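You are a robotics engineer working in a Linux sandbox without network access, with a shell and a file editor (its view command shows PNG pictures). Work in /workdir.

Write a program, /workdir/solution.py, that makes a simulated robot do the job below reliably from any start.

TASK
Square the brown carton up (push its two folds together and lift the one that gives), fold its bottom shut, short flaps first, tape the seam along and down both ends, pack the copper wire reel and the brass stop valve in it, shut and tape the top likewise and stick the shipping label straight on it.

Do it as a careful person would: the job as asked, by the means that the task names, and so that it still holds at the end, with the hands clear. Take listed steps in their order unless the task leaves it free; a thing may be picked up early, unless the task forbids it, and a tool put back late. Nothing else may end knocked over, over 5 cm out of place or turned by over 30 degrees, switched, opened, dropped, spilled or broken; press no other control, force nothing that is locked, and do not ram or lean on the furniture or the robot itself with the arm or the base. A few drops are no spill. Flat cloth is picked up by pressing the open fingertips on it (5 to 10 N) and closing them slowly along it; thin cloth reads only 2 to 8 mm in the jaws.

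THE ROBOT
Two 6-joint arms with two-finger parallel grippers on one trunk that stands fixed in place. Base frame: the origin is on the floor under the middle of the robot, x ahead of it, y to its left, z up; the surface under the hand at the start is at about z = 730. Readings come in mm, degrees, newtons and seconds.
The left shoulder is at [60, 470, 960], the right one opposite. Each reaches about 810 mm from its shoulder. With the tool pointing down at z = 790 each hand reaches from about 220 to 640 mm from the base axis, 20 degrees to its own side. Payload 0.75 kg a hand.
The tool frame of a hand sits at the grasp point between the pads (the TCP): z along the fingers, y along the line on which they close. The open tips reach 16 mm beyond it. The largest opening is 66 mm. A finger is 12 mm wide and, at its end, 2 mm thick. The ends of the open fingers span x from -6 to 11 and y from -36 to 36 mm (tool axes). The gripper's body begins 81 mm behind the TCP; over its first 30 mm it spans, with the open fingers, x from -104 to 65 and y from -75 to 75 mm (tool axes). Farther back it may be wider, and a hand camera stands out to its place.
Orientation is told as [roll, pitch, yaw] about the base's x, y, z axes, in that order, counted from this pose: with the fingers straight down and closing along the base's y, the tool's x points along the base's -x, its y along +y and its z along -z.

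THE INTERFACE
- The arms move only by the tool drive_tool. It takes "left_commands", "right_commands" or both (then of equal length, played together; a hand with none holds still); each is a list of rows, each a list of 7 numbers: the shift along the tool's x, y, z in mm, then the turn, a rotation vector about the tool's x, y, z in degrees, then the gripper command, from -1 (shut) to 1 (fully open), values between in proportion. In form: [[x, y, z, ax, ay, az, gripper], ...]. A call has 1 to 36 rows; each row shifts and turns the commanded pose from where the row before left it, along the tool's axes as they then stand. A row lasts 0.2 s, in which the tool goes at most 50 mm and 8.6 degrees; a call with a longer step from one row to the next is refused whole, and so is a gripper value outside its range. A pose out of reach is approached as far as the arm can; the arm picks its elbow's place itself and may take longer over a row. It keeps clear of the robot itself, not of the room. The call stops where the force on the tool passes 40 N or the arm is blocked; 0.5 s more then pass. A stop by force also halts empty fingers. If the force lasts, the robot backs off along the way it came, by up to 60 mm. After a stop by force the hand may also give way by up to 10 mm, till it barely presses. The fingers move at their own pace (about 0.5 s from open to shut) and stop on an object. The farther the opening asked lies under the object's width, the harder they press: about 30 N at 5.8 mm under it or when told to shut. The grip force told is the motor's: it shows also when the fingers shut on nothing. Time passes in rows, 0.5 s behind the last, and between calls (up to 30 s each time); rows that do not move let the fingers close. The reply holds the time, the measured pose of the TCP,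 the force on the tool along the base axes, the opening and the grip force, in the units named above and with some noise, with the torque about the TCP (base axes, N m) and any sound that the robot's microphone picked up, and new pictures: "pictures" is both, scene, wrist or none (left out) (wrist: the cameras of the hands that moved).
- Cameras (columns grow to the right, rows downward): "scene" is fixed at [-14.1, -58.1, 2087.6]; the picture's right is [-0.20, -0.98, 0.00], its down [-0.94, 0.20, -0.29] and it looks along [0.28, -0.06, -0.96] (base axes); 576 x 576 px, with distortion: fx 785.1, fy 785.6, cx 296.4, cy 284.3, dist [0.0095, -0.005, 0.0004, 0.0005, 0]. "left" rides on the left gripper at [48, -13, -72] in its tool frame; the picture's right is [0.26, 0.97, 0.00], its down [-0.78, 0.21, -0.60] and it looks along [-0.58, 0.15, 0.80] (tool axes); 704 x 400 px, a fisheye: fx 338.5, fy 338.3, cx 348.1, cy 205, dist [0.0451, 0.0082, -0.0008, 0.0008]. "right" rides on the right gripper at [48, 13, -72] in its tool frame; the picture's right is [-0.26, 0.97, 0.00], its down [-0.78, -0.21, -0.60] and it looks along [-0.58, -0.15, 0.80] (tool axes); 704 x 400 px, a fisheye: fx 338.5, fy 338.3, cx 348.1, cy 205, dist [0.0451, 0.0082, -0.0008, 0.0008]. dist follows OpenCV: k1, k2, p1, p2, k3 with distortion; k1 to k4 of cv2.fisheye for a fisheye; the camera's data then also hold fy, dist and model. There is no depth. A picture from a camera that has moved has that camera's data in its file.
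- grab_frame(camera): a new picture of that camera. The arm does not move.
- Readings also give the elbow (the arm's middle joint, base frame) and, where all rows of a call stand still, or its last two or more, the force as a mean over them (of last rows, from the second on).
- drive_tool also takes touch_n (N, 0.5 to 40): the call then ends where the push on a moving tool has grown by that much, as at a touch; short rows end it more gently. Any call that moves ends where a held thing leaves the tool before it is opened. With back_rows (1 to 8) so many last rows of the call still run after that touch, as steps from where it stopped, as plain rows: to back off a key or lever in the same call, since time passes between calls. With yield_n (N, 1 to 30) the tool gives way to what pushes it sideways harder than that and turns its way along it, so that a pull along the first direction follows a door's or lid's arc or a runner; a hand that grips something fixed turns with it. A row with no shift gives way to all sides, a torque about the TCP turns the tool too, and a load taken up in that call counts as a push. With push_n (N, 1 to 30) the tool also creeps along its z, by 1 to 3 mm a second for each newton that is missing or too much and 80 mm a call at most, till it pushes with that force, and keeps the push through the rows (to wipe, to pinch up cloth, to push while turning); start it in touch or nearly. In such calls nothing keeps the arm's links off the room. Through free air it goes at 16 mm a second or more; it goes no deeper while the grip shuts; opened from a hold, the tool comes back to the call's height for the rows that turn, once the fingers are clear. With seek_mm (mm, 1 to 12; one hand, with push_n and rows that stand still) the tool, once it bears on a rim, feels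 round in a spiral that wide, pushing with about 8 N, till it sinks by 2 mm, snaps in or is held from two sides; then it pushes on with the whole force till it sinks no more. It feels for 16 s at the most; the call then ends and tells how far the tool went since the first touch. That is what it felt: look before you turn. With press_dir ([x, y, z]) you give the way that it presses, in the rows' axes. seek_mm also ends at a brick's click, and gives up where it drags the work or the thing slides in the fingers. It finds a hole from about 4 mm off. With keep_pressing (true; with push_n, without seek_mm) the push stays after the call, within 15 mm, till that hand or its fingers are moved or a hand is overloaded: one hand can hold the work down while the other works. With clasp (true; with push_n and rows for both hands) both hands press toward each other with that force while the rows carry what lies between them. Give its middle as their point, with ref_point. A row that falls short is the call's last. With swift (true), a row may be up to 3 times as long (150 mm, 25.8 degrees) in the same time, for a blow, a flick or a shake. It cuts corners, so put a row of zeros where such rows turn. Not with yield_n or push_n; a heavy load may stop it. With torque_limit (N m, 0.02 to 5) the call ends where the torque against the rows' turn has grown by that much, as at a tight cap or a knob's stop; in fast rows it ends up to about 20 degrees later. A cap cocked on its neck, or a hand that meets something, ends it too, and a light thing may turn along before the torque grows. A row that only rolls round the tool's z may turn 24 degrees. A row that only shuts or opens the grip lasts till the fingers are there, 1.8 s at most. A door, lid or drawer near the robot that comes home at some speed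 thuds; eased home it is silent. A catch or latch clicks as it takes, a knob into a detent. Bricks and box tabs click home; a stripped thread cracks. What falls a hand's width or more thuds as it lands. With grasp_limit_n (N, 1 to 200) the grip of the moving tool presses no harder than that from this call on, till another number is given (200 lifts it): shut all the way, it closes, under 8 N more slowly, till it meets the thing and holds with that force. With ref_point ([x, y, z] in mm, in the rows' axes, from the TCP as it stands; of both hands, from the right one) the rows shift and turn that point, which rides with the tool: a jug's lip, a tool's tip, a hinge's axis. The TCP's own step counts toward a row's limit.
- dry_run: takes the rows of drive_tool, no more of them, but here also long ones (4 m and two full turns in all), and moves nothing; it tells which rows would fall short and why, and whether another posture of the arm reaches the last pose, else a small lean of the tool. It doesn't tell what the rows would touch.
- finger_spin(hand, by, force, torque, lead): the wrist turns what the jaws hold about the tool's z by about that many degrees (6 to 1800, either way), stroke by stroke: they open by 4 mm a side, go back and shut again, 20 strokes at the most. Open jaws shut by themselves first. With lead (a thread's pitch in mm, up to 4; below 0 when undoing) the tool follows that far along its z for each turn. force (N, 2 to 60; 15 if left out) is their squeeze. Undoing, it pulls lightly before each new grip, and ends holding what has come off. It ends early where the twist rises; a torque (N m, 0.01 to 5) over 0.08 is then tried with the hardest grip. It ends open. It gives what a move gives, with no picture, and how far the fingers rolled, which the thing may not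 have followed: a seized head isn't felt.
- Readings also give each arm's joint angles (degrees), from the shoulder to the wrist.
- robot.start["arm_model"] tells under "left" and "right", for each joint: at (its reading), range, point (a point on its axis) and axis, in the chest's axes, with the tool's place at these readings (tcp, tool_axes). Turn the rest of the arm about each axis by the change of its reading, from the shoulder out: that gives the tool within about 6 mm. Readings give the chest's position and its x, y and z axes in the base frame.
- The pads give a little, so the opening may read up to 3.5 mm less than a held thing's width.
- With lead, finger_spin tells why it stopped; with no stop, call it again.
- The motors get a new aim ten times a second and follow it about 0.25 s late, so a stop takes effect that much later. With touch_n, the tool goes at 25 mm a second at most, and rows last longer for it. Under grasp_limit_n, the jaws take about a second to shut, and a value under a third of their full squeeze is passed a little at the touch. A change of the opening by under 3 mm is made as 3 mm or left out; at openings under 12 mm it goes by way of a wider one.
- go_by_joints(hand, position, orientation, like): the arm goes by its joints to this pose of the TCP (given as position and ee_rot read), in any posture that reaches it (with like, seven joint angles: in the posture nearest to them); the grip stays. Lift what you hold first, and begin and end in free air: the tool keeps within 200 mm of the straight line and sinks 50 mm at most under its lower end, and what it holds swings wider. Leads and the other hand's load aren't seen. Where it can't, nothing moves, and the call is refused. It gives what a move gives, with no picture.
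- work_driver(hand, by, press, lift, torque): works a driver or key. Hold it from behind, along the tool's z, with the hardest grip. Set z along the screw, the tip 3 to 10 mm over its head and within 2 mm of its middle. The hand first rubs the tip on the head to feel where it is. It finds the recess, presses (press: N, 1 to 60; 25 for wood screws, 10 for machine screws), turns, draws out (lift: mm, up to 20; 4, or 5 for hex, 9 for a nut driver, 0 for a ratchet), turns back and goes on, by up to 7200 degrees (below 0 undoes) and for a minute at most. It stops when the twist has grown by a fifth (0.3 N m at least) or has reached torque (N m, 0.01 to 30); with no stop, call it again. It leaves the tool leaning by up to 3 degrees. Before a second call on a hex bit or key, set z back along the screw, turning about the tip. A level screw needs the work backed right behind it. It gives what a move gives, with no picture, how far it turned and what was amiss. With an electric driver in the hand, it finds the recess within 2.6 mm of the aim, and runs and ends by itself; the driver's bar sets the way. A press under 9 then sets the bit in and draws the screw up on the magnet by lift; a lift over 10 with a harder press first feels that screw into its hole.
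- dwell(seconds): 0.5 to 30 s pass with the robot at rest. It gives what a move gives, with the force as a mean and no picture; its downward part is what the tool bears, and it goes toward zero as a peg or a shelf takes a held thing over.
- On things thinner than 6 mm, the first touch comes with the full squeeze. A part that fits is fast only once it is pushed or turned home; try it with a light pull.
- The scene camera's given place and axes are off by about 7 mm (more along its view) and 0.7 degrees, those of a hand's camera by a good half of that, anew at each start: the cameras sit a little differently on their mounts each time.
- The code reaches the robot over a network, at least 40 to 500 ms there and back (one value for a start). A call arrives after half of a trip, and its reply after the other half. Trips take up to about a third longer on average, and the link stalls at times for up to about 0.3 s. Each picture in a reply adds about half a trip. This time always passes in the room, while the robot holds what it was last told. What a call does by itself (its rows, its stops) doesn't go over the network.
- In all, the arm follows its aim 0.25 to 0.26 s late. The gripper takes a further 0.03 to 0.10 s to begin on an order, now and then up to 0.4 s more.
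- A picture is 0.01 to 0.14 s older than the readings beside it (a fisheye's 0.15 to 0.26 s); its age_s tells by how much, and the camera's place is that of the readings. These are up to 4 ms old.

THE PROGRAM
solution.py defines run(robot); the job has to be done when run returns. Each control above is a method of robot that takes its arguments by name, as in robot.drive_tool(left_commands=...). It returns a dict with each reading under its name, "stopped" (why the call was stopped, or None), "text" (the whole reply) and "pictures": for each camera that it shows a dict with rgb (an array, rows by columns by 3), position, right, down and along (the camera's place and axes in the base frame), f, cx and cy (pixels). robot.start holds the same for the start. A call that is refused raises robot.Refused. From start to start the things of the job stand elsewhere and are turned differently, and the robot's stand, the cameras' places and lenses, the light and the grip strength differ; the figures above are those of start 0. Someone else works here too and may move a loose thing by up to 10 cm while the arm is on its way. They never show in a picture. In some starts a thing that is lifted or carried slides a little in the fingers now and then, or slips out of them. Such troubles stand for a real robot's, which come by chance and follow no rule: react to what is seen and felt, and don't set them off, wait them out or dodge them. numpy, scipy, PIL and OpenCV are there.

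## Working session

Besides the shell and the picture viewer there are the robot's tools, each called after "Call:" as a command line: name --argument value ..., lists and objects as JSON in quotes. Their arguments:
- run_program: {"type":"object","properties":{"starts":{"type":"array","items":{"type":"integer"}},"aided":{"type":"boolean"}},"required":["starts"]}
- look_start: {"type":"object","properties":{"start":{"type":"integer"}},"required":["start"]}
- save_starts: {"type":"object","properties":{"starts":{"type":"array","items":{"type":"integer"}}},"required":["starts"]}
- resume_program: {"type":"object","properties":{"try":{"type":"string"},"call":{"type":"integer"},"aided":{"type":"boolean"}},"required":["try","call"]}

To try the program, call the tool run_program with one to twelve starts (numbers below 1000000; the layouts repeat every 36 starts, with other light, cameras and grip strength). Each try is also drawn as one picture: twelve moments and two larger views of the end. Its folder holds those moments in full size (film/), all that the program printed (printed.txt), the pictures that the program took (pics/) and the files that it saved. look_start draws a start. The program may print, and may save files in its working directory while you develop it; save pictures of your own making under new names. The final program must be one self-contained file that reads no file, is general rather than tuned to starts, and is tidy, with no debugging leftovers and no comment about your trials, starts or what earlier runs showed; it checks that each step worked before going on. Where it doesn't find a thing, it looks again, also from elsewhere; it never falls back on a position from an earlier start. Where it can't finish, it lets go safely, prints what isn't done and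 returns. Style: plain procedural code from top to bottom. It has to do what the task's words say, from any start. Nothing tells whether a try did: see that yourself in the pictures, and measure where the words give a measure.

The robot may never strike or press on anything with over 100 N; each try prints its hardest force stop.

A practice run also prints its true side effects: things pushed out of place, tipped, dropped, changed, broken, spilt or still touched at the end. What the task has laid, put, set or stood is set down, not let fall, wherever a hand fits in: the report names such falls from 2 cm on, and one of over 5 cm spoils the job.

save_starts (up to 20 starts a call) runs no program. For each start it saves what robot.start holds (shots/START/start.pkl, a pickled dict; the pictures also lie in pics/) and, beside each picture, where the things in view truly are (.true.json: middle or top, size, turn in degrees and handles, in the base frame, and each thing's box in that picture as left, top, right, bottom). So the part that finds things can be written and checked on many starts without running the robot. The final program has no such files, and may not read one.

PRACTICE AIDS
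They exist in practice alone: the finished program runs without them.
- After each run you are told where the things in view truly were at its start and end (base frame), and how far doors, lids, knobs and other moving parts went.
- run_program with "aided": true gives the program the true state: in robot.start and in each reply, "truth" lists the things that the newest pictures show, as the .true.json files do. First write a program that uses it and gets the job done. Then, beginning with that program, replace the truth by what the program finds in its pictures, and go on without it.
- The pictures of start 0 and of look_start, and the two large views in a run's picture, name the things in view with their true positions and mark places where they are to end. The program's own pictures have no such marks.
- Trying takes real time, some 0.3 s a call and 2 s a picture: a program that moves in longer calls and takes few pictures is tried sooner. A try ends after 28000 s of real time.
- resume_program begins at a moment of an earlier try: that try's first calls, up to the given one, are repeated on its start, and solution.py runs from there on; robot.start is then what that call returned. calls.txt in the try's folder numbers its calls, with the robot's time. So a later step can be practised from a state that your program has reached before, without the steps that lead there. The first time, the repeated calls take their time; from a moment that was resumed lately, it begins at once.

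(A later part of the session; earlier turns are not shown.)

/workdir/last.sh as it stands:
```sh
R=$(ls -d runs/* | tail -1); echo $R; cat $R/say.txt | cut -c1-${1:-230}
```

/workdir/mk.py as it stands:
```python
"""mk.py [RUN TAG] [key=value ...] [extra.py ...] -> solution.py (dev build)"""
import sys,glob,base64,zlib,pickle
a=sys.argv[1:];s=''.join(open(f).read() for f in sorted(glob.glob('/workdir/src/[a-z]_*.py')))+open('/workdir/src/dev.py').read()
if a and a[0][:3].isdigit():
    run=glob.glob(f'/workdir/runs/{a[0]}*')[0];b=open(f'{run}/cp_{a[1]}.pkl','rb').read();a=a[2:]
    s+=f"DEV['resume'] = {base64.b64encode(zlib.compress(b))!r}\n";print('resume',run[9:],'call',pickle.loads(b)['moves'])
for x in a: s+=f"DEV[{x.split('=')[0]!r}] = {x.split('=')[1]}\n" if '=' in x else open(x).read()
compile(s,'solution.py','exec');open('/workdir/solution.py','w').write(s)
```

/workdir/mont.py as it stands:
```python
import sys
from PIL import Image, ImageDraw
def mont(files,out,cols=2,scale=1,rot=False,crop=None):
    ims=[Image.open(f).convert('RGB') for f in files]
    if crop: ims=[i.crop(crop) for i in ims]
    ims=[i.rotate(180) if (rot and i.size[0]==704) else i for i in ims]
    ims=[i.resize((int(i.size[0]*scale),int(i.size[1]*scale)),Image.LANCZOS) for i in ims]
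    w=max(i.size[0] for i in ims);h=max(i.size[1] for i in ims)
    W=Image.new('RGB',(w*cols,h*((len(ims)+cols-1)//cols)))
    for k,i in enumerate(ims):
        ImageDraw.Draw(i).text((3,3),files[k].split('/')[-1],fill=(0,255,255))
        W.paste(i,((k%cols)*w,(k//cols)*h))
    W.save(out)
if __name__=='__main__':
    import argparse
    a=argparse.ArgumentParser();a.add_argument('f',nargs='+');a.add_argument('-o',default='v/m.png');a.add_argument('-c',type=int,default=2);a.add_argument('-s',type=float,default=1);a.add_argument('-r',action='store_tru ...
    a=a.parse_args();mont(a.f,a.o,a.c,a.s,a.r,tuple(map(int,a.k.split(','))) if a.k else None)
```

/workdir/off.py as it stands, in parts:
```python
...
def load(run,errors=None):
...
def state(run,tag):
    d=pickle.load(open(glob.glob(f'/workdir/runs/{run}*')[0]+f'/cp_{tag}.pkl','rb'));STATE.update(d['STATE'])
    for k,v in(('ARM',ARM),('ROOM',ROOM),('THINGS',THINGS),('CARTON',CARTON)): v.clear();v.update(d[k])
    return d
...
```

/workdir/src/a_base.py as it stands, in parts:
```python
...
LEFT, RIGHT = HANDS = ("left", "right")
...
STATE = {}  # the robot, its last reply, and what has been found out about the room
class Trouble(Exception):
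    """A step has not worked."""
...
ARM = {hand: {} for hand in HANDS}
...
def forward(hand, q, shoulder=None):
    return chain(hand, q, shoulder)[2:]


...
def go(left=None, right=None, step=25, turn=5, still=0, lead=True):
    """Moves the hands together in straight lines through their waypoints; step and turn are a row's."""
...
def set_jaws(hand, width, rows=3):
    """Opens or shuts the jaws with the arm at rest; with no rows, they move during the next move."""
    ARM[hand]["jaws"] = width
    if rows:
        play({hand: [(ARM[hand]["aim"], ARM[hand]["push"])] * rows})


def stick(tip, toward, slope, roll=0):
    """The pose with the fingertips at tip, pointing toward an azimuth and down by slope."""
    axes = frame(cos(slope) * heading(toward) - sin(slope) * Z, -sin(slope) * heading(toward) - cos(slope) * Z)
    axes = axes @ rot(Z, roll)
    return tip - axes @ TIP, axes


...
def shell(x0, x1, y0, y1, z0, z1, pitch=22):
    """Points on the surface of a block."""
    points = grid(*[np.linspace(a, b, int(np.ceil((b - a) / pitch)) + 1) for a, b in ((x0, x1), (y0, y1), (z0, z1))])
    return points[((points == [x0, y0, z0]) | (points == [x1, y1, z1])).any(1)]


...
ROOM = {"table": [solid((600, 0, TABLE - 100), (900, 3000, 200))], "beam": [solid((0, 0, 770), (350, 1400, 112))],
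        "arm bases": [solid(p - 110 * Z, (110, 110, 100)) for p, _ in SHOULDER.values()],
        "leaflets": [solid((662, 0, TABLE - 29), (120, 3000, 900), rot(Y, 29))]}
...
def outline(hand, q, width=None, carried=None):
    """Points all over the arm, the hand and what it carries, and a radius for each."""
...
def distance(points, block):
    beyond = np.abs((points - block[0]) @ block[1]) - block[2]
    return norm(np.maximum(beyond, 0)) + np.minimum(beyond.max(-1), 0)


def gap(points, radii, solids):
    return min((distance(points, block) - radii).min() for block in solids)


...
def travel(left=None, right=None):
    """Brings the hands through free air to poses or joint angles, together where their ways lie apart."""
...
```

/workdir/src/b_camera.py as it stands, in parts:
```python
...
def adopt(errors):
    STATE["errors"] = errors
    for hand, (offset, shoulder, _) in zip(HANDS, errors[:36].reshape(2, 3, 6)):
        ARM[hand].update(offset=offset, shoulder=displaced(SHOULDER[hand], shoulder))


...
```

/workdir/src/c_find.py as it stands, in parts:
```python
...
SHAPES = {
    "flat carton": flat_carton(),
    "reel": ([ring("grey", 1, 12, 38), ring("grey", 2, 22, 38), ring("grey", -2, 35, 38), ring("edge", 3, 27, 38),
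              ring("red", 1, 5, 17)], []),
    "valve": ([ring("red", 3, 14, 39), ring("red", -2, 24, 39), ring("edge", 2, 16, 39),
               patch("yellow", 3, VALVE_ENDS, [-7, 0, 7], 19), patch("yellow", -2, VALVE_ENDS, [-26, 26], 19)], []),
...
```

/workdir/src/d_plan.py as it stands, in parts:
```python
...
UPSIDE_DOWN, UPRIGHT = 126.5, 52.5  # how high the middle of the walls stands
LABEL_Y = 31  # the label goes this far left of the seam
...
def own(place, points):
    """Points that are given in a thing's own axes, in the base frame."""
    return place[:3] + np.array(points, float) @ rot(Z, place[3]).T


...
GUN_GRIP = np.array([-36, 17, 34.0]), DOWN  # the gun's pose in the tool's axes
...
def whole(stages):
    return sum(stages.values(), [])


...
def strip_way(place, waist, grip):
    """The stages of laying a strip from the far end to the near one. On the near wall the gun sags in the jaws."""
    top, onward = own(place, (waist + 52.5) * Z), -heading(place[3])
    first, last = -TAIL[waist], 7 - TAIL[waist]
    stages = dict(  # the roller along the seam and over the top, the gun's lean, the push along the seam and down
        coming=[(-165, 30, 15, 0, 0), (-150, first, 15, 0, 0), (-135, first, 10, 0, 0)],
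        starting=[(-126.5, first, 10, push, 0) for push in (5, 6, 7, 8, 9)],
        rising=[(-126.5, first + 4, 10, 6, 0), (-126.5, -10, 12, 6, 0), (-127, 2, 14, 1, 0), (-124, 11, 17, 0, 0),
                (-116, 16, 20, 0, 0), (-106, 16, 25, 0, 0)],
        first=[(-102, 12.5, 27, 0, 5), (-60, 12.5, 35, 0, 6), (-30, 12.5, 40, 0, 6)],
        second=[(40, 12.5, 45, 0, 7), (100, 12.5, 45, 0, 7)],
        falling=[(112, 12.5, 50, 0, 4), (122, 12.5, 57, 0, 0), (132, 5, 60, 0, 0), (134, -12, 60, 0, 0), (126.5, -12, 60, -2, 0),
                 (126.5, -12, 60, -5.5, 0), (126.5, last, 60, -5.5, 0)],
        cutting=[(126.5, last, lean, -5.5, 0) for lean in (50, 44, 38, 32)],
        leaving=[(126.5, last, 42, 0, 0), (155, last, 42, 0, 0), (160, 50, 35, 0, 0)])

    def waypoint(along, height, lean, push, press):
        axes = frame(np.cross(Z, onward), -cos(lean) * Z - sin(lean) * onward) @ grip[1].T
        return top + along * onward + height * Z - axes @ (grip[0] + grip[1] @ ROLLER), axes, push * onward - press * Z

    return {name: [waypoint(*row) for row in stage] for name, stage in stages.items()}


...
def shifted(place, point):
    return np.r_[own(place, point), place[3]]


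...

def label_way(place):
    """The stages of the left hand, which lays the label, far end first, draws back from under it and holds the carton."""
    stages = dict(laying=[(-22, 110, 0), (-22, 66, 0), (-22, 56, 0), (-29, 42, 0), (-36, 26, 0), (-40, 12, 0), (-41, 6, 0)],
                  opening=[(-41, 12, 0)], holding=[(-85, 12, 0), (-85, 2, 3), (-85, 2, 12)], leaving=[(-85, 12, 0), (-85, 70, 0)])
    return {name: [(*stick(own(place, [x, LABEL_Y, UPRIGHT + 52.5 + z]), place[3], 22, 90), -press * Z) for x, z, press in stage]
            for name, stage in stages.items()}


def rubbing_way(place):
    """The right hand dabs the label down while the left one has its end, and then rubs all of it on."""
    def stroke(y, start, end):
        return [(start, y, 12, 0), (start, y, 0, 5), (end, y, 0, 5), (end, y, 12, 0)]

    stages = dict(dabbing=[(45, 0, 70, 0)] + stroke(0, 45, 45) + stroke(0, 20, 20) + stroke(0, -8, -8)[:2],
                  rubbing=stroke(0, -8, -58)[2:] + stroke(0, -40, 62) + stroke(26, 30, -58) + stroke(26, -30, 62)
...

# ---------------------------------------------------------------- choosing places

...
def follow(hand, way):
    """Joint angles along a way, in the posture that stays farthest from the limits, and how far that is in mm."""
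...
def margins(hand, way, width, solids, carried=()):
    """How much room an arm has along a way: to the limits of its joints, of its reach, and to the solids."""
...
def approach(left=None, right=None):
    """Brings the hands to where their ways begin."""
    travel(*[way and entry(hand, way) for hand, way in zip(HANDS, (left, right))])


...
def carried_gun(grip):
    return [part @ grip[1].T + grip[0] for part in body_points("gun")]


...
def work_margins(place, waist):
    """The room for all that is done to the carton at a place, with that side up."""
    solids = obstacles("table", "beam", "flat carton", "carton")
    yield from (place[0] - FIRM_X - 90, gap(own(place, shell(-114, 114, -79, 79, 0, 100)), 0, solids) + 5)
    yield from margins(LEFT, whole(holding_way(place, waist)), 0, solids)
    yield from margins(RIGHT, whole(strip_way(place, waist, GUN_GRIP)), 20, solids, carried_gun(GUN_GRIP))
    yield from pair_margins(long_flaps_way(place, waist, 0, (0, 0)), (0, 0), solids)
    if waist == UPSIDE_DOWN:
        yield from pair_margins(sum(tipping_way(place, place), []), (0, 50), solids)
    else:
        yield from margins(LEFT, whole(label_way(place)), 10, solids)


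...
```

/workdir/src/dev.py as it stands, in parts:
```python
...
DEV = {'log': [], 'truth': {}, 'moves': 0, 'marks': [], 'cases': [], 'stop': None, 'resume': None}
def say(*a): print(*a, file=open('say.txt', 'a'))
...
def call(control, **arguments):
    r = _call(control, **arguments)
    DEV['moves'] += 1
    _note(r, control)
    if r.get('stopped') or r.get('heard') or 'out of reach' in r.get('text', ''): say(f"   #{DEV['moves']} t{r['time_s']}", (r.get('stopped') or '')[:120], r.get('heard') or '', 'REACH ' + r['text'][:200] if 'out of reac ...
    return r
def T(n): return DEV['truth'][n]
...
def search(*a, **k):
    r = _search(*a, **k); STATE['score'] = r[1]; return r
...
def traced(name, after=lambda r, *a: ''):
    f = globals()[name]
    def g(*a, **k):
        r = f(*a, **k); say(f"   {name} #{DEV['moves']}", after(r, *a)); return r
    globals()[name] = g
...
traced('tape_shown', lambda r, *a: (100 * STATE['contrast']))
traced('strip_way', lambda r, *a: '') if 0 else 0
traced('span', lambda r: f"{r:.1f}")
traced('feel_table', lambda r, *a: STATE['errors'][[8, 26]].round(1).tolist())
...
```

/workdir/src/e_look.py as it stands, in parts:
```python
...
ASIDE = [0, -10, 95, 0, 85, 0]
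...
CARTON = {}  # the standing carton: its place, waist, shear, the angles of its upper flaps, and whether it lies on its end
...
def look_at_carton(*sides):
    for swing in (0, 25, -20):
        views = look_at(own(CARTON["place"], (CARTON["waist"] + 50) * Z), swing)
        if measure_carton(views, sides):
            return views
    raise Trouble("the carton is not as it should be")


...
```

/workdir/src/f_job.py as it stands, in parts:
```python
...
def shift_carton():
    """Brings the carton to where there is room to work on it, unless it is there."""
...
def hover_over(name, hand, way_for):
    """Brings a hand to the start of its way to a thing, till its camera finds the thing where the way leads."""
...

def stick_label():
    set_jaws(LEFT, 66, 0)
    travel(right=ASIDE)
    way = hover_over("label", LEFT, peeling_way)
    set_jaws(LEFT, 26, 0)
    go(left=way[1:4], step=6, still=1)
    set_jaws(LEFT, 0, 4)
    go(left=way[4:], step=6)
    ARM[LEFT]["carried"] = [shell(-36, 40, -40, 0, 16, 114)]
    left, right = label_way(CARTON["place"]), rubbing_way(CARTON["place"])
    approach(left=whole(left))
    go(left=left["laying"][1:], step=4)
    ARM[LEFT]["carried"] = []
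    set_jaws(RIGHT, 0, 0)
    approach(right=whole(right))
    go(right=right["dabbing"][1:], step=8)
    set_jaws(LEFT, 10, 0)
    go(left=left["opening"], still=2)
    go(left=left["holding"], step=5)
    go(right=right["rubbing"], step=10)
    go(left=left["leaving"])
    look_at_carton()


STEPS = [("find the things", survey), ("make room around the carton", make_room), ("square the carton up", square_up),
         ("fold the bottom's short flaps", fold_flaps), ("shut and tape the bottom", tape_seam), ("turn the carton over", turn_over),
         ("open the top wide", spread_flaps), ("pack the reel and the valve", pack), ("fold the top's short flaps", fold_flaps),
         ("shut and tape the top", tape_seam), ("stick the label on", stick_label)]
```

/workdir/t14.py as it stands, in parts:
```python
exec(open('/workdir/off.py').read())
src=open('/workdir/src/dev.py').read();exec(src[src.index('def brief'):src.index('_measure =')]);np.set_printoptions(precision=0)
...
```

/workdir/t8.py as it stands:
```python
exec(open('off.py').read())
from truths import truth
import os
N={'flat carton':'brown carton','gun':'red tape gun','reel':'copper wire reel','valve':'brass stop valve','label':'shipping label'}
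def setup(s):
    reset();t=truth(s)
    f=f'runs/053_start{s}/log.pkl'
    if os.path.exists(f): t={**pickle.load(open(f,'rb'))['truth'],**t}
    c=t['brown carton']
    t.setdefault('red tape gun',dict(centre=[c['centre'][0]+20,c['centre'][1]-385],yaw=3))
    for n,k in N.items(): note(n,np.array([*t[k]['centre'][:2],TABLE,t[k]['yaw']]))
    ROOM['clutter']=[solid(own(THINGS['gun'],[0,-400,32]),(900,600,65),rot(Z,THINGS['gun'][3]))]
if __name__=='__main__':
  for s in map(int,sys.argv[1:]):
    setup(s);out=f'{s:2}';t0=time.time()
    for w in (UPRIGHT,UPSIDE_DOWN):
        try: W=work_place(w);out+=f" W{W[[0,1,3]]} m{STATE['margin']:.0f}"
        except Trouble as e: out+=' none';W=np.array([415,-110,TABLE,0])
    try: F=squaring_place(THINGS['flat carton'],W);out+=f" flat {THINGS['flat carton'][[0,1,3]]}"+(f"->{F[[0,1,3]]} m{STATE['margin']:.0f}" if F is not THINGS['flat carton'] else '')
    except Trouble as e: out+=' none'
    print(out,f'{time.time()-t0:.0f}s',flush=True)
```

Call:
resume_program --try "runs/070_start1" --call 283 --aided true

```text
start 1: the program ran to its end; ended at 808 s after 16 calls; force stops 0; side effects: none; picture: runs/071_start1/film.png
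truly, at the start (base frame, mm): brown carton middle [470.0, 20.0, 732.0], turned -90.0 degrees; copper wire reel middle [317.0, 237.0, 749.0], turned 128.0 degrees; brown carton inside top [425.0, 20.0, 808.0], turned -90.0 degrees; brass stop valve middle [433.0, 316.0, 750.0], turned -51.0 degrees; shipping label middle [565.0, 255.0, 805.0], turned -90.0 degrees; brown carton front bottom flap middle [381.0, 20.0, 732.0], turned to 0.0 degrees (shut 90.0, open 0.0); brown carton left bottom flap middle [385.0, 55.0, 738.0], turned to 0.0 degrees (shut 90.0, open 0.0); brown carton back bottom flap middle [381.0, -130.0, 741.0], turned to 0.0 degrees (shut 90.0, open 0.0); brown carton left wall middle [470.0, 55.0, 738.0], turned to 2.0 degrees (shut 90.0, open 0.0); brown carton back wall middle [470.0, -130.0, 741.0], turned to 178.0 degrees (shut 90.0, open 0.0); terminal block middle [407.0, 433.0, 748.0], turned -90.0 degrees; terminal cover middle [531.0, 436.0, 751.0], turned -90.0 degrees; brown carton left top flap middle [555.0, 55.0, 738.0], turned to 0.0 degrees (shut 90.0, open 0.0); brown carton front top flap middle [559.0, 20.0, 732.0], turned to 0.0 degrees (shut 90.0, open 0.0); shaft cap middle [469.0, 475.0, 746.0], turned -90.0 degrees; label feeder middle [591.0, 255.0, 767.0], turned -90.0 degrees
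truly, at the end (base frame, mm): brown carton middle [393.0, -52.0, 782.0], turned 2.0 degrees; brown carton inside top [396.0, -129.0, 738.0], turned 2.0 degrees; shipping label middle [398.0, -95.0, 835.0], turned -88.0 degrees; brown carton front top flap middle [395.0, -90.0, 833.0], turned to 90.4 degrees (shut 90.0, open 0.0); brown carton left top flap middle [322.0, -132.0, 828.0], turned to 91.3 degrees (shut 90.0, open 0.0); brown carton back top flap middle [397.0, -168.0, 833.0], turned to 90.2 degrees (shut 90.0, open 0.0); brown carton left wall middle [284.0, -133.0, 782.0], turned to 90.0 degrees (shut 90.0, open 0.0); brown carton right top flap middle [470.0, -126.0, 828.0], turned to 91.6 degrees (shut 90.0, open 0.0); brown carton back wall middle [399.0, -206.0, 782.0], turned to 90.0 degrees (shut 90.0, open 0.0); brown carton right wall middle [508.0, -125.0, 782.0], turned to 90.0 degrees (shut 90.0, open 0.0); red tape gun middle [499.0, -350.0, 759.0], turned 5.0 degrees; label feeder middle [591.0, 255.0, 767.0], turned -90.0 degrees; carton leaflet middle [819.0, -45.0, 863.0], turned -90.0 degrees
truly, parts that move: brown carton front bottom flap turns from 90 (shut) to 0 (open) degrees: 0 at the start, 0 to 90 on the way, 90 at the end; brown carton left bottom flap turns from 90 (shut) to 0 (open) degrees: 0 at the start, 0 to 89.7 on the way, 89.7 at the end; brown carton back bottom flap turns from 90 (shut) to 0 (open) degrees: 0 at the start, 0 to 90 on the way, 90 at the end; brown carton left wall turns from 90 (shut) to 0 (open) degrees: 2 at the start, 2 to 90 on the way, 90 at the end; brown carton back wall turns from 90 (shut) to 0 (open) degrees: 178 at the start, 90 to 178 on the way, 90 at the end; brown carton left top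 flap turns from 90 (shut) to 0 (open) degrees: 0 at the start, 0 to 100.8 on the way, 91.3 at the end; brown carton front top flap turns from 90 (shut) to 0 (open) degrees: 0 at the start, -24.6 to 90.7 on the way, 90.4 at the end; brown carton back top flap turns from 90 (shut) to 0 (open) degrees: -27.5 at the start, -27.5 to 91 on the way, 90.2 at the end
```

```bash
cd /workdir && ./last.sh; python3 mont.py $(ls runs/071_start1/pics/*.png | tail -3|head -2) -c 2
```

```text
runs/071_start1
== 10 call 283 t756.1
   spot label [564. 254. -90.] err [-1.0, -0.8, -0.0] sc 0.75
#288 l [139.6, 379.5, -35.1] w26.0
#291 l [24.7, 383.0, 89.1] w0.0
#293 l [-37.6, 33.2, 7.3] w0.0
#295 r [-9.8, 31.7, 3.5] w0.0
#296 l [-37.7, 33.2, 7.0] w9.9
   #297 t805.9   REACH time_s: 805.9
left_position: [294.3, -106.7, 853.8]
left_ee_rot: [69.0, 1.1, -89.5]
left_force: [0.8, -2.8, -2.4]
left_ft_torque: [-0.05, -0.05, -0.1]
left_gripper_width: 10.0
left_gripper_force: 0.0

ERR Trouble('a move was cut short (out of reach)') [('stick_label', 1707), ('go', 1808), ('go', 260), ('play', 231)]
== err call 299 t807.6
```

```bash
cd /workdir && python3 - <<'E'
import pickle
D=pickle.load(open('runs/071_start1/log.pkl','rb'))
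for r in D['log']:
    if 'out of reach' in r['text']: print([l for l in r['text'].split('\n') if 'reach' in l or 'joint' in l or 'elbow' in l])
E
```

```text
['left_joint angles: [85.3, 66.5, 0.0, 42.9, -71.2, 79.9, 15.8]', 'left_elbow: [85.0, 172.1, 1025.0]', "left hand out of reach, approached as far as the arm can: row 10 (row 10: the arm would meet the robot's body; short by 10.0 mm and 1.0 degrees)", 'right_joint angles: [37.6, 25.3, 0.0, 104.0, 46.9, 38.8, -87.1]', 'right_elbow: [204.1, -359.2, 1205.8]', "left joints allow a turn about the tool's z of: [0.0, 0.0]"]
```

```bash
cd /workdir && cat > t15.py <<'E'
exec(open('/workdir/off.py').read())
state('071','10');adopt(STATE['errors']);pl=CARTON['place']
def rep(h,pose,w=10,car=[]):
    q=follow(h,[pose])[0][0];P,r=outline(h,q,w,car);d=distance(P,ROOM['beam'][0])-r;k=d.argmin();p,R=forward(h,q)
    return f"gap {d[k]:.0f} at {P[k]} tool {(P[k]-p)@R} r{r[k]}"
for x,z in((-41,6),(-66,12),(-80,12),(-85,12),(-85,7),(-85,2)): print(x,z,rep(LEFT,stick(own(pl,[x,31,105+z]),pl[3],22,90)))
for n,st in strip_way(pl,UPRIGHT,GUN_GRIP).items():
    if n in('falling','cutting','leaving'): print(n,[rep(RIGHT,w[:2],20)[:7] for w in st], rep(RIGHT,st[-1][:2],20), min(gap(np.vstack(carried_gun(GUN_GRIP))@w[1].T+w[0],0,ROOM['beam']) for w in st))
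E
python3 t15.py
```

```text
-41 6 gap 43 at [218.1 -81.9 813.6] tool [ 25. -76. -99.] r0.0
-66 12 gap 18 at [193.1 -82.7 819.6] tool [ 25. -76. -99.] r0.0
-80 12 gap 4 at [179.1 -83.2 819.6] tool [ 25. -76. -99.] r0.0
-85 12 gap -1 at [174.1 -83.3 819.6] tool [ 25. -76. -99.] r0.0
-85 7 gap -1 at [174.1 -83.3 814.6] tool [ 25. -76. -99.] r0.0
-85 2 gap -1 at [174.1 -83.3 809.6] tool [ 25. -76. -99.] r0.0
falling ['gap 87 ', 'gap 69 ', 'gap 53 ', 'gap 36 ', 'gap 36 ', 'gap 36 ', 'gap 11 '] gap 11 at [ 120.  -244.2  837.2] tool [-25. -76. -99.] r0.0 31.021322480846933
cutting ['gap 37 ', 'gap 52 ', 'gap 66 ', 'gap 75 '] gap 75 at [ 234.9 -234.4  870.7] tool [-95.3 -27.  -93. ] r0.0 39.65299037954483
leaving ['gap 57 ', 'gap 39 ', 'gap 120'] gap 120 at [ 207.8 -235.3  941.2] tool [-113.  -27.  -93.] r0.0 16.957413439842828
```

```bash
cd /workdir && python3 - <<'E'
s=open('/workdir/src/d_plan.py').read()
a=s.index('def label_way');b=s.index('# ---------------------------------------------------------------- choosing')
s=s[:a]+'''def label_way(place):
    """The left hand lowers the label, far end first, and in the last three rows draws back from under it."""
    return [stick(own(place, [x, LABEL_Y, UPRIGHT + 52.5 + z]), place[3], 22, 90)
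            for x, z in ((-22, 110), (-22, 66), (-22, 56), (-29, 42), (-36, 26), (-40, 12), (-41, 6), (-41, 13), (-64, 15), (-68, 70))]


def dabbing_way(place):
    """The right hand presses the label on spot by spot; on the third spot it waits for the left one to let go."""
    spots = [(x, 0) for x in (46, 19, -8, -21, -34, -48, 5, 32, 57)] + [(x, y) for y in (28, -28) for x in range(-48, 58, 21)]
    rows = [(46, 0, 70, 0)] + [(x, y, z, press) for x, y in spots for z, press in ((12, 0), (0, 5), (0, 5), (12, 0))]
    return [(*stick(own(place, [x, LABEL_Y + y, UPRIGHT + 55.5 + z]), place[3] + 90, 55), -press * Z) for x, y, z, press in rows]


'''+s[b:]
s=s.replace('''        yield from margins(LEFT, whole(label_way(place)), 10, solids)''','''        yield from margins(LEFT, label_way(place), 10, solids)
        yield from (margin + 6 for margin in margins(LEFT, label_way(place), 10, ROOM["beam"]))''')
s=s.replace('''(122, 12.5, 57, 0, 0), (132, 5, 60, 0, 0), (134, -12, 60, 0, 0), (126.5, -12, 60, -2, 0),
                 (126.5, -12, 60, -5.5, 0), (126.5, last, 60, -5.5, 0)],''','''(122, 12.5, 57, 0, 0), (132, 5, 58, 0, 0), (134, -12, 58, 0, 0), (126.5, -12, 58, -2, 0),
                 (126.5, -12, 58, -5.5, 0), (126.5, last, 57, -5.5, 0)],''').replace('(50, 44, 38, 32)','(48, 43, 38, 32)')
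open('/workdir/src/d_plan.py','w').write(s)

s=open('/workdir/src/f_job.py').read()
a=s.index('def stick_label');b=s.index('STEPS = ')
s=s[:a]+'''def stick_label():
    shift_carton()
    set_jaws(LEFT, 66, 0)
    travel(right=ASIDE)
    way = hover_over("label", LEFT, peeling_way)
    set_jaws(LEFT, 26, 0)
    go(left=way[1:4], step=6, still=1)
    set_jaws(LEFT, 0, 4)
    go(left=way[4:], step=6)
    ARM[LEFT]["carried"] = [shell(-36, 40, -40, 0, 16, 114)]
    laying, dabbing = label_way(CARTON["place"]), dabbing_way(CARTON["place"])
    approach(left=laying)
    go(left=laying[1:-3], step=4)
    ARM[LEFT]["carried"] = []
    set_jaws(RIGHT, 0, 0)
    approach(right=dabbing)
    go(right=dabbing[1:12], step=8)
    set_jaws(LEFT, 10, 0)
    go(left=laying[-3], still=2)
    go(left=laying[-2:], step=5)
    go(right=dabbing[12:], step=8)
    views = look_at_carton()
    middle = shifted(CARTON["place"], [0, LABEL_Y, UPRIGHT + 52.5 - 75]) - [0, 0, 0, 90]
    place, score = search(views, (SHAPES["label"][0][:2], []), middle, (24, 24), 16)
    STATE["label"] = place - middle, score
    if score < 0.5 or abs(place[3] - middle[3]) > 5:
        raise Trouble("the label does not lie flat and straight on the top")


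'''+s[b:]
open('/workdir/src/f_job.py','w').write(s)
s=open('/workdir/src/dev.py').read()
s=s.replace("traced('span'","traced('stick_label', lambda r, *a: f\"{STATE['label'][0].round(1).tolist()} sc {STATE['label'][1]:.2f} true {T('shipping label')['centre']} {T('shipping label')['yaw']}\" if DEV['truth'] else STATE['label'])\nSTEPS[-1] = (STEPS[-1][0], stick_label)\ntraced('span'",1)
s=s.replace("traced('strip_way', lambda r, *a: '') if 0 else 0\n","").replace("'REACH ' + r['text'][:200] if 'out of reach' in r['text'] else ''","*[l for l in r['text'].split('\\n') if 'out of reach' in l]")
s=s.replace("if r.get('stopped') or r.get('heard') or","if r.get('stopped') or (r.get('heard') or '').replace('rip', '').strip(', ') or")
open('/workdir/src/dev.py','w').write(s)
E
export OMP_NUM_THREADS=1 OPENBLAS_NUM_THREADS=1; cat t11.py | head -40; python3 mk.py
```

```text
exec(open('t8.py').read().split('if __name__')[0])
np.set_printoptions(precision=0)
def relay(name):
    g,m=best_grasp(LEFT,THINGS[name],LEANS[LEFT],obstacles('table',name));o=f" {name[0]}{THINGS[name][:2]} L{g and g[1]} m{m:.0f}"
    f=relay_place(name,g[1]);note(name,f);return o+f">{f[:2]}m{STATE['margin']:.0f}"
for s in map(int,sys.argv[1:]):
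    setup(s);t0=time.time();o=f'{s:2}';ROOM.pop('carton',0)
    try:
        for name in('reel','valve'):
            if THINGS[name][1]<NEAREST_Y: o+=relay(name)
        W=work_place(UPSIDE_DOWN);o+=f" W{STATE['margin']:.0f}";S=standing_place(W);o+=f" S{STATE['margin']:.0f}"
        F=squaring_place(THINGS['flat carton'],S);o+=f" F{STATE['margin']:.0f}";del ROOM['flat carton']
        P=packing_place(W);o+=f" P{P[[0,1,3]]}{STATE['margin']:.0f}"
        note_carton(place=P,waist=UPRIGHT,shear=0,flaps=np.array([0,0,-26.,-26]),lying=False)
        for name in sorted(("reel", "valve"), key=lambda name: norm(THINGS[name][:3] - SHOULDER[RIGHT][0])):
            g,m=best_grasp(RIGHT,THINGS[name],LEANS[RIGHT],obstacles('table',name));o+=f" |"
            if m<10:
                o+=relay(name);g,m=best_grasp(RIGHT,THINGS[name],LEANS[RIGHT],obstacles('table',name))
            o+=f" R{g[1]} m{m:.0f}";del ROOM[name]
    except Exception as e: o+=f' {e}'
    print(o,f"{time.time()-t0:.0f}s",flush=True)
```

Call:
run_program --starts '[0,2,3,4]' --aided true

```text
start 0: the program ran to its end; ended at 141 s after 54 calls; force stops 1, the hardest at 47 N; side effects: none; picture: runs/072_start0/film.png
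truly, at the start (base frame, mm): brown carton middle [443.0, -163.0, 732.0], turned -92.0 degrees; copper wire reel middle [310.0, 127.0, 749.0], turned 87.0 degrees; brown carton inside top [399.0, -162.0, 808.0], turned -92.0 degrees; brass stop valve middle [411.0, 3.0, 750.0], turned 95.0 degrees; shipping label middle [545.0, 59.0, 805.0], turned -120.0 degrees; brown carton back bottom flap middle [350.0, -310.0, 741.0], turned to 0.0 degrees (shut 90.0, open 0.0); brown carton back wall middle [438.0, -313.0, 741.0], turned to 178.0 degrees (shut 90.0, open 0.0); terminal block middle [357.0, 233.0, 748.0], turned -90.0 degrees; brown carton front bottom flap middle [355.0, -160.0, 732.0], turned to 0.0 degrees (shut 90.0, open 0.0); brown carton back top flap middle [527.0, -316.0, 741.0], turned to 0.0 degrees (shut 90.0, open 0.0); brown carton left bottom flap middle [360.0, -125.0, 738.0], turned to 0.0 degrees (shut 90.0, open 0.0); brown carton left wall middle [445.0, -128.0, 738.0], turned to 2.0 degrees (shut 90.0, open 0.0); terminal cover middle [481.0, 236.0, 751.0], turned -90.0 degrees; label feeder middle [568.0, 45.0, 767.0], turned -120.0 degrees; shaft cap middle [419.0, 275.0, 746.0], turned -90.0 degrees; brown carton front top flap middle [532.0, -166.0, 732.0], turned to 0.0 degrees (shut 90.0, open 0.0)
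truly, at the end (base frame, mm): brown carton middle [444.0, -162.0, 732.0], turned -92.0 degrees; copper wire reel middle [310.0, 127.0, 749.0], turned 87.0 degrees; brown carton inside top [399.0, -161.0, 809.0], turned -92.0 degrees; brass stop valve middle [387.0, 81.0, 750.0], turned 98.0 degrees; shipping label middle [545.0, 59.0, 805.0], turned -120.0 degrees; brown carton back bottom flap middle [350.0, -309.0, 741.0], turned to 0.5 degrees (shut 90.0, open 0.0); brown carton left bottom flap middle [360.0, -125.0, 738.0], turned to 0.4 degrees (shut 90.0, open 0.0); brown carton front bottom flap middle [355.0, -160.0, 732.0], turned to -0.0 degrees (shut 90.0, open 0.0); brown carton back wall middle [439.0, -312.0, 741.0], turned to 178.0 degrees (shut 90.0, open 0.0); brown carton left wall middle [445.0, -127.0, 738.0], turned to 2.0 degrees (shut 90.0, open 0.0); brown carton back top flap middle [528.0, -315.0, 741.0], turned to 0.0 degrees (shut 90.0, open 0.0); brown carton left top flap middle [530.0, -130.0, 738.0], turned to 0.0 degrees (shut 90.0, open 0.0); brown carton front top flap middle [532.0, -165.0, 732.0], turned to 0.0 degrees (shut 90.0, open 0.0); label feeder middle [568.0, 45.0, 767.0], turned -120.0 degrees; red tape gun middle [417.0, -570.0, 759.0], turned 6.0 degrees; terminal block middle [357.0, 233.0, 748.0], turned -90.0 degrees
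truly, parts that move: brown carton back bottom flap turns from 90 (shut) to 0 (open) degrees: 0 at the start, 0 to 0.5 on the way, 0.5 at the end; brown carton back wall turns from 90 (shut) to 0 (open) degrees: 178 at the start, 178 to 178 on the way, 178 at the end; brown carton front bottom flap turns from 90 (shut) to 0 (open) degrees: 0 at the start, 0 to 0 on the way, -0 at the end; brown carton back top flap turns from 90 (shut) to 0 (open) degrees: 0 at the start, 0 to 0 on the way, 0 at the end; brown carton left bottom flap turns from 90 (shut) to 0 (open) degrees: 0 at the start, 0 to 0.4 on the way, 0.4 at the end; brown carton left wall turns from 90 (shut) to 0 (open) degrees: 2 at the start, 2 to 2 on the way, 2 at the end; brown carton front top flap turns from 90 (shut) to 0 (open) degrees: 0 at the start, 0 to 0 on the way, 0 at the end; brown carton left top flap turns from 90 (shut) to 0 (open) degrees: 0 at the start, 0 to 0 on the way, 0 at the end

start 2: the simulator could not run this start; take another

start 3: the program ran to its end; ended at 101 s after 43 calls; force stops 1, the hardest at 48 N; side effects: carton left bottom is still touched; carton back bottom is still touched; picture: runs/072_start3/film.png
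truly, at the start (base frame, mm): brown carton middle [389.0, -171.0, 732.0], turned -86.0 degrees; copper wire reel middle [346.0, 140.0, 749.0], turned 105.0 degrees; brown carton inside top [344.0, -174.0, 808.0], turned -86.0 degrees; brass stop valve middle [481.0, 74.0, 750.0], turned -79.0 degrees; shipping label middle [561.0, 100.0, 805.0], turned -86.0 degrees; brown carton left wall middle [386.0, -135.0, 738.0], turned to 2.0 degrees (shut 90.0, open 0.0); brown carton left top flap middle [471.0, -130.0, 738.0], turned to 0.0 degrees (shut 90.0, open 0.0); brown carton front top flap middle [477.0, -165.0, 732.0], turned to 0.0 degrees (shut 90.0, open 0.0); brown carton back wall middle [399.0, -320.0, 741.0], turned to 178.0 degrees (shut 90.0, open 0.0); brown carton left bottom flap middle [302.0, -141.0, 738.0], turned to 0.0 degrees (shut 90.0, open 0.0); brown carton front bottom flap middle [300.0, -176.0, 732.0], turned to 0.0 degrees (shut 90.0, open 0.0); brown carton back top flap middle [487.0, -314.0, 741.0], turned to 0.0 degrees (shut 90.0, open 0.0); terminal block middle [357.0, 283.0, 748.0], turned -90.0 degrees; terminal cover middle [481.0, 286.0, 751.0], turned -90.0 degrees; brown carton back bottom flap middle [310.0, -326.0, 741.0], turned to 0.0 degrees (shut 90.0, open 0.0); shaft cap middle [419.0, 325.0, 746.0], turned -90.0 degrees
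truly, at the end (base frame, mm): brown carton middle [389.0, -171.0, 732.0], turned -86.0 degrees; copper wire reel middle [346.0, 140.0, 749.0], turned 105.0 degrees; brown carton inside top [344.0, -174.0, 808.0], turned -86.0 degrees; brass stop valve middle [481.0, 74.0, 750.0], turned -79.0 degrees; shipping label middle [561.0, 100.0, 805.0], turned -86.0 degrees; brown carton back bottom flap middle [310.0, -326.0, 741.0], turned to 0.5 degrees (shut 90.0, open 0.0); brown carton left bottom flap middle [302.0, -141.0, 738.0], turned to 0.4 degrees (shut 90.0, open 0.0); brown carton back wall middle [399.0, -320.0, 741.0], turned to 178.0 degrees (shut 90.0, open 0.0); brown carton front bottom flap middle [300.0, -177.0, 732.0], turned to -0.0 degrees (shut 90.0, open 0.0); brown carton left wall middle [387.0, -136.0, 738.0], turned to 2.0 degrees (shut 90.0, open 0.0); brown carton left top flap middle [471.0, -130.0, 738.0], turned to 0.0 degrees (shut 90.0, open 0.0); brown carton back top flap middle [488.0, -314.0, 741.0], turned to 0.0 degrees (shut 90.0, open 0.0); brown carton front top flap middle [478.0, -165.0, 732.0], turned to 0.0 degrees (shut 90.0, open 0.0); red tape gun middle [440.0, -548.0, 759.0], turned -8.0 degrees; label feeder middle [587.0, 102.0, 767.0], turned -86.0 degrees; backing plate middle [345.0, -731.0, 749.0], turned -90.0 degrees
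truly, parts that move: brown carton left wall turns from 90 (shut) to 0 (open) degrees: 2 at the start, 2 to 2 on the way, 2 at the end; brown carton left top flap turns from 90 (shut) to 0 (open) degrees: 0 at the start, 0 to 0 on the way, 0 at the end; brown carton front top flap turns from 90 (shut) to 0 (open) degrees: 0 at the start, 0 to 0 on the way, 0 at the end; brown carton back wall turns from 90 (shut) to 0 (open) degrees: 178 at the start, 178 to 178 on the way, 178 at the end; brown carton left bottom flap turns from 90 (shut) to 0 (open) degrees: 0 at the start, 0 to 0.4 on the way, 0.4 at the end; brown carton front bottom flap turns from 90 (shut) to 0 (open) degrees: 0 at the start, 0 to 0 on the way, -0 at the end; brown carton back top flap turns from 90 (shut) to 0 (open) degrees: 0 at the start, 0 to 0 on the way, 0 at the end; brown carton back bottom flap turns from 90 (shut) to 0 (open) degrees: 0 at the start, 0 to 0.5 on the way, 0.5 at the end

start 4: the program ran to its end; ended at 84 s after 42 calls; force stops 0; side effects: none; picture: runs/072_start4/film.png
truly, at the start (base frame, mm): brown carton middle [420.0, -130.0, 732.0], turned -90.0 degrees; copper wire reel middle [314.0, 155.0, 749.0], turned -109.0 degrees; brown carton inside top [375.0, -130.0, 808.0], turned -90.0 degrees; brass stop valve middle [384.0, 50.0, 750.0], turned -174.0 degrees; shipping label middle [515.0, 105.0, 805.0], turned -90.0 degrees; terminal block middle [357.0, 283.0, 748.0], turned -90.0 degrees; brown carton left bottom flap middle [335.0, -95.0, 738.0], turned to 0.0 degrees (shut 90.0, open 0.0); brown carton front bottom flap middle [331.0, -130.0, 732.0], turned to 0.0 degrees (shut 90.0, open 0.0); label feeder middle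 [541.0, 105.0, 767.0], turned -90.0 degrees; terminal cover middle [481.0, 286.0, 751.0], turned -90.0 degrees; shaft cap middle [419.0, 325.0, 746.0], turned -90.0 degrees; brown carton left wall middle [420.0, -95.0, 738.0], turned to 2.0 degrees (shut 90.0, open 0.0); brown carton back bottom flap middle [331.0, -280.0, 741.0], turned to 0.0 degrees (shut 90.0, open 0.0); thumb nut middle [357.0, 380.0, 747.0], turned 90.0 degrees; brown carton back wall middle [420.0, -280.0, 741.0], turned to 178.0 degrees (shut 90.0, open 0.0); speed knob middle [543.0, 270.0, 748.0], turned -90.0 degrees
truly, at the end (base frame, mm): brown carton middle [420.0, -130.0, 732.0], turned -90.0 degrees; copper wire reel middle [314.0, 155.0, 749.0], turned -109.0 degrees; brown carton inside top [375.0, -130.0, 808.0], turned -90.0 degrees; brass stop valve middle [370.0, 63.0, 750.0], turned -174.0 degrees; shipping label middle [515.0, 105.0, 805.0], turned -90.0 degrees; brown carton left wall middle [420.0, -95.0, 738.0], turned to 2.0 degrees (shut 90.0, open 0.0); brown carton left bottom flap middle [335.0, -95.0, 738.0], turned to 0.0 degrees (shut 90.0, open 0.0); label feeder middle [541.0, 105.0, 767.0], turned -90.0 degrees; brown carton left top flap middle [505.0, -95.0, 738.0], turned to 0.0 degrees (shut 90.0, open 0.0); brown carton front bottom flap middle [331.0, -130.0, 732.0], turned to 0.0 degrees (shut 90.0, open 0.0); brown carton front top flap middle [509.0, -130.0, 732.0], turned to 0.0 degrees (shut 90.0, open 0.0); terminal block middle [357.0, 283.0, 748.0], turned -90.0 degrees; terminal cover middle [481.0, 286.0, 751.0], turned -90.0 degrees; speed knob middle [543.0, 270.0, 748.0], turned -90.0 degrees; shaft cap middle [419.0, 325.0, 746.0], turned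 -90.0 degrees; capacitor middle [543.0, 325.0, 766.0], turned -90.0 degrees
truly, parts that move: brown carton left bottom flap turns from 90 (shut) to 0 (open) degrees: 0 at the start, 0 to 0 on the way, 0 at the end; brown carton front bottom flap turns from 90 (shut) to 0 (open) degrees: 0 at the start, 0 to 0 on the way, 0 at the end; brown carton left wall turns from 90 (shut) to 0 (open) degrees: 2 at the start, 2 to 2 on the way, 2 at the end; brown carton back bottom flap turns from 90 (shut) to 0 (open) degrees: 0 at the start, 0 to 0 on the way, 0 at the end; brown carton back wall turns from 90 (shut) to 0 (open) degrees: 178 at the start, 178 to 178 on the way, 178 at the end; brown carton back top flap turns from 90 (shut) to 0 (open) degrees: 0 at the start, 0 to 0 on the way, 0 at the end; brown carton front top flap turns from 90 (shut) to 0 (open) degrees: 0 at the start, 0 to 0 on the way, 0 at the end; brown carton left top flap turns from 90 (shut) to 0 (open) degrees: 0 at the start, 0 to 0 on the way, 0 at the end
```

```bash
cd /workdir; cat > sm.py <<'E'
"""sm.py RUN [-v]: short report of all starts of a run"""
import sys,glob,re
for d in sorted(glob.glob(f'/workdir/runs/{sys.argv[1]}*')):
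    L=open(d+'/say.txt').read().split('\n');print('#####',d[14:]);step=''
    for k,l in enumerate(L):
        if l.startswith('=='): step=l;continue
        e=re.search(r'err \[([^\]]*)\]',l);big=e and max(abs(float(x)) for x in e[1].split(',')[:2 if 'reel' in l else 3])>3.5
        odd='False' in l or l.startswith(('ERR','FAIL','!!')) or 'stopped' in l or 'reach' in l or 'thud' in l or 'stick_label' in l or 'blocked' in l
        if big or odd or '-v' in sys.argv or any(x.startswith(('ERR','FAIL')) for x in L[k+1:k+3]):
            print((step+'\n' if step else '')+l[:210]);step=''
    print('   end:',[l for l in L if l.startswith('==')][-1])
E
python3 sm.py 072
```

```text
##### 072_start0
== 0 call 2 t2.1
   spot flat carton [ 448. -163.  -92.] err [5.2, 0.4, 0.0] sc 0.68
   spot reel [315. 128.   0.] err [4.8, 0.5, -87.0] sc 0.78
   spot valve [416.   3. -77.] err [4.5, 0.2, 8.2] sc 0.77
   spot gun [ 422. -570.    6.] err [5.2, 0.3, -0.3] sc 0.77
   spot label [ 550.   59. -120.] err [5.3, -0.4, -0.5] sc 0.80
== 1 call 33 t72.5
   spot valve [416.   3. -93.] err [5.1, -0.4, -7.7] sc 0.84
   spot flat carton [ 448. -163.  -92.] err [5.2, 0.4, -0.1] sc 0.62
   squaring_place #49 [ 400. -180. -100.] m15
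   #52 t137.3 stopped in row 14 (right hand): the force on the tool passed its limit at 47 N (the readings are from after the stop); t 
ERR Trouble('a move was cut short (stopped in row 14 (right hand): the force on the tool passed its limit at 47 N (the readings are from after the stop); the commanded pose is now the measured one)') [('make_ro
   end: == err call 54 t140.4
##### 072_start2
== 0 call 2 t2.0
   spot valve [314. 255. -16.] err [-2.3, 2.6, -9.0] sc 0.73
   end: == 0 call 2 t2.0
##### 072_start3
== 0 call 2 t1.9
   spot flat carton [ 394. -169.  -86.] err [4.9, 1.9, 0.0] sc 0.67
   spot gun [ 448. -548.   -8.] err [8.0, -0.0, 0.1] sc 0.73
   spot label [566. 101. -86.] err [5.1, 1.2, 0.1] sc 0.78
== 1 call 33 t69.9
   spot flat carton [ 394. -168.  -86.] err [4.6, 2.6, -0.1] sc 0.62
   squaring_place #38 [ 390. -150.  -85.] m15
   #41 t97.9 stopped in row 14 (right hand): the force on the tool passed its limit at 48 N (the readings are from after the stop); t 
ERR Trouble('a move was cut short (stopped in row 14 (right hand): the force on the tool passed its limit at 48 N (the readings are from after the stop); the commanded pose is now the measured one)') [('make_ro
   end: == err call 43 t100.5
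##### 072_start4
== 0 call 2 t1.8
   spot gun [ 448. -504.    5.] err [3.7, 3.6, -0.1] sc 0.76
== 1 call 33 t63.9
   spot valve [386.  52.  -7.] err [1.7, 2.1, -13.0] sc 0.71
   #40 t81.2 stopped in row 6 (left hand): the held thing left the tool; the commanded pose is now the measured one 
ERR Trouble('a move was cut short (stopped in row 6 (left hand): the held thing left the tool; the commanded pose is now the measured one)') [('make_room', 1414), ('pass_on', 1664), ('g', 1780), ('pick', 1645),
   end: == err call 42 t83.8
```

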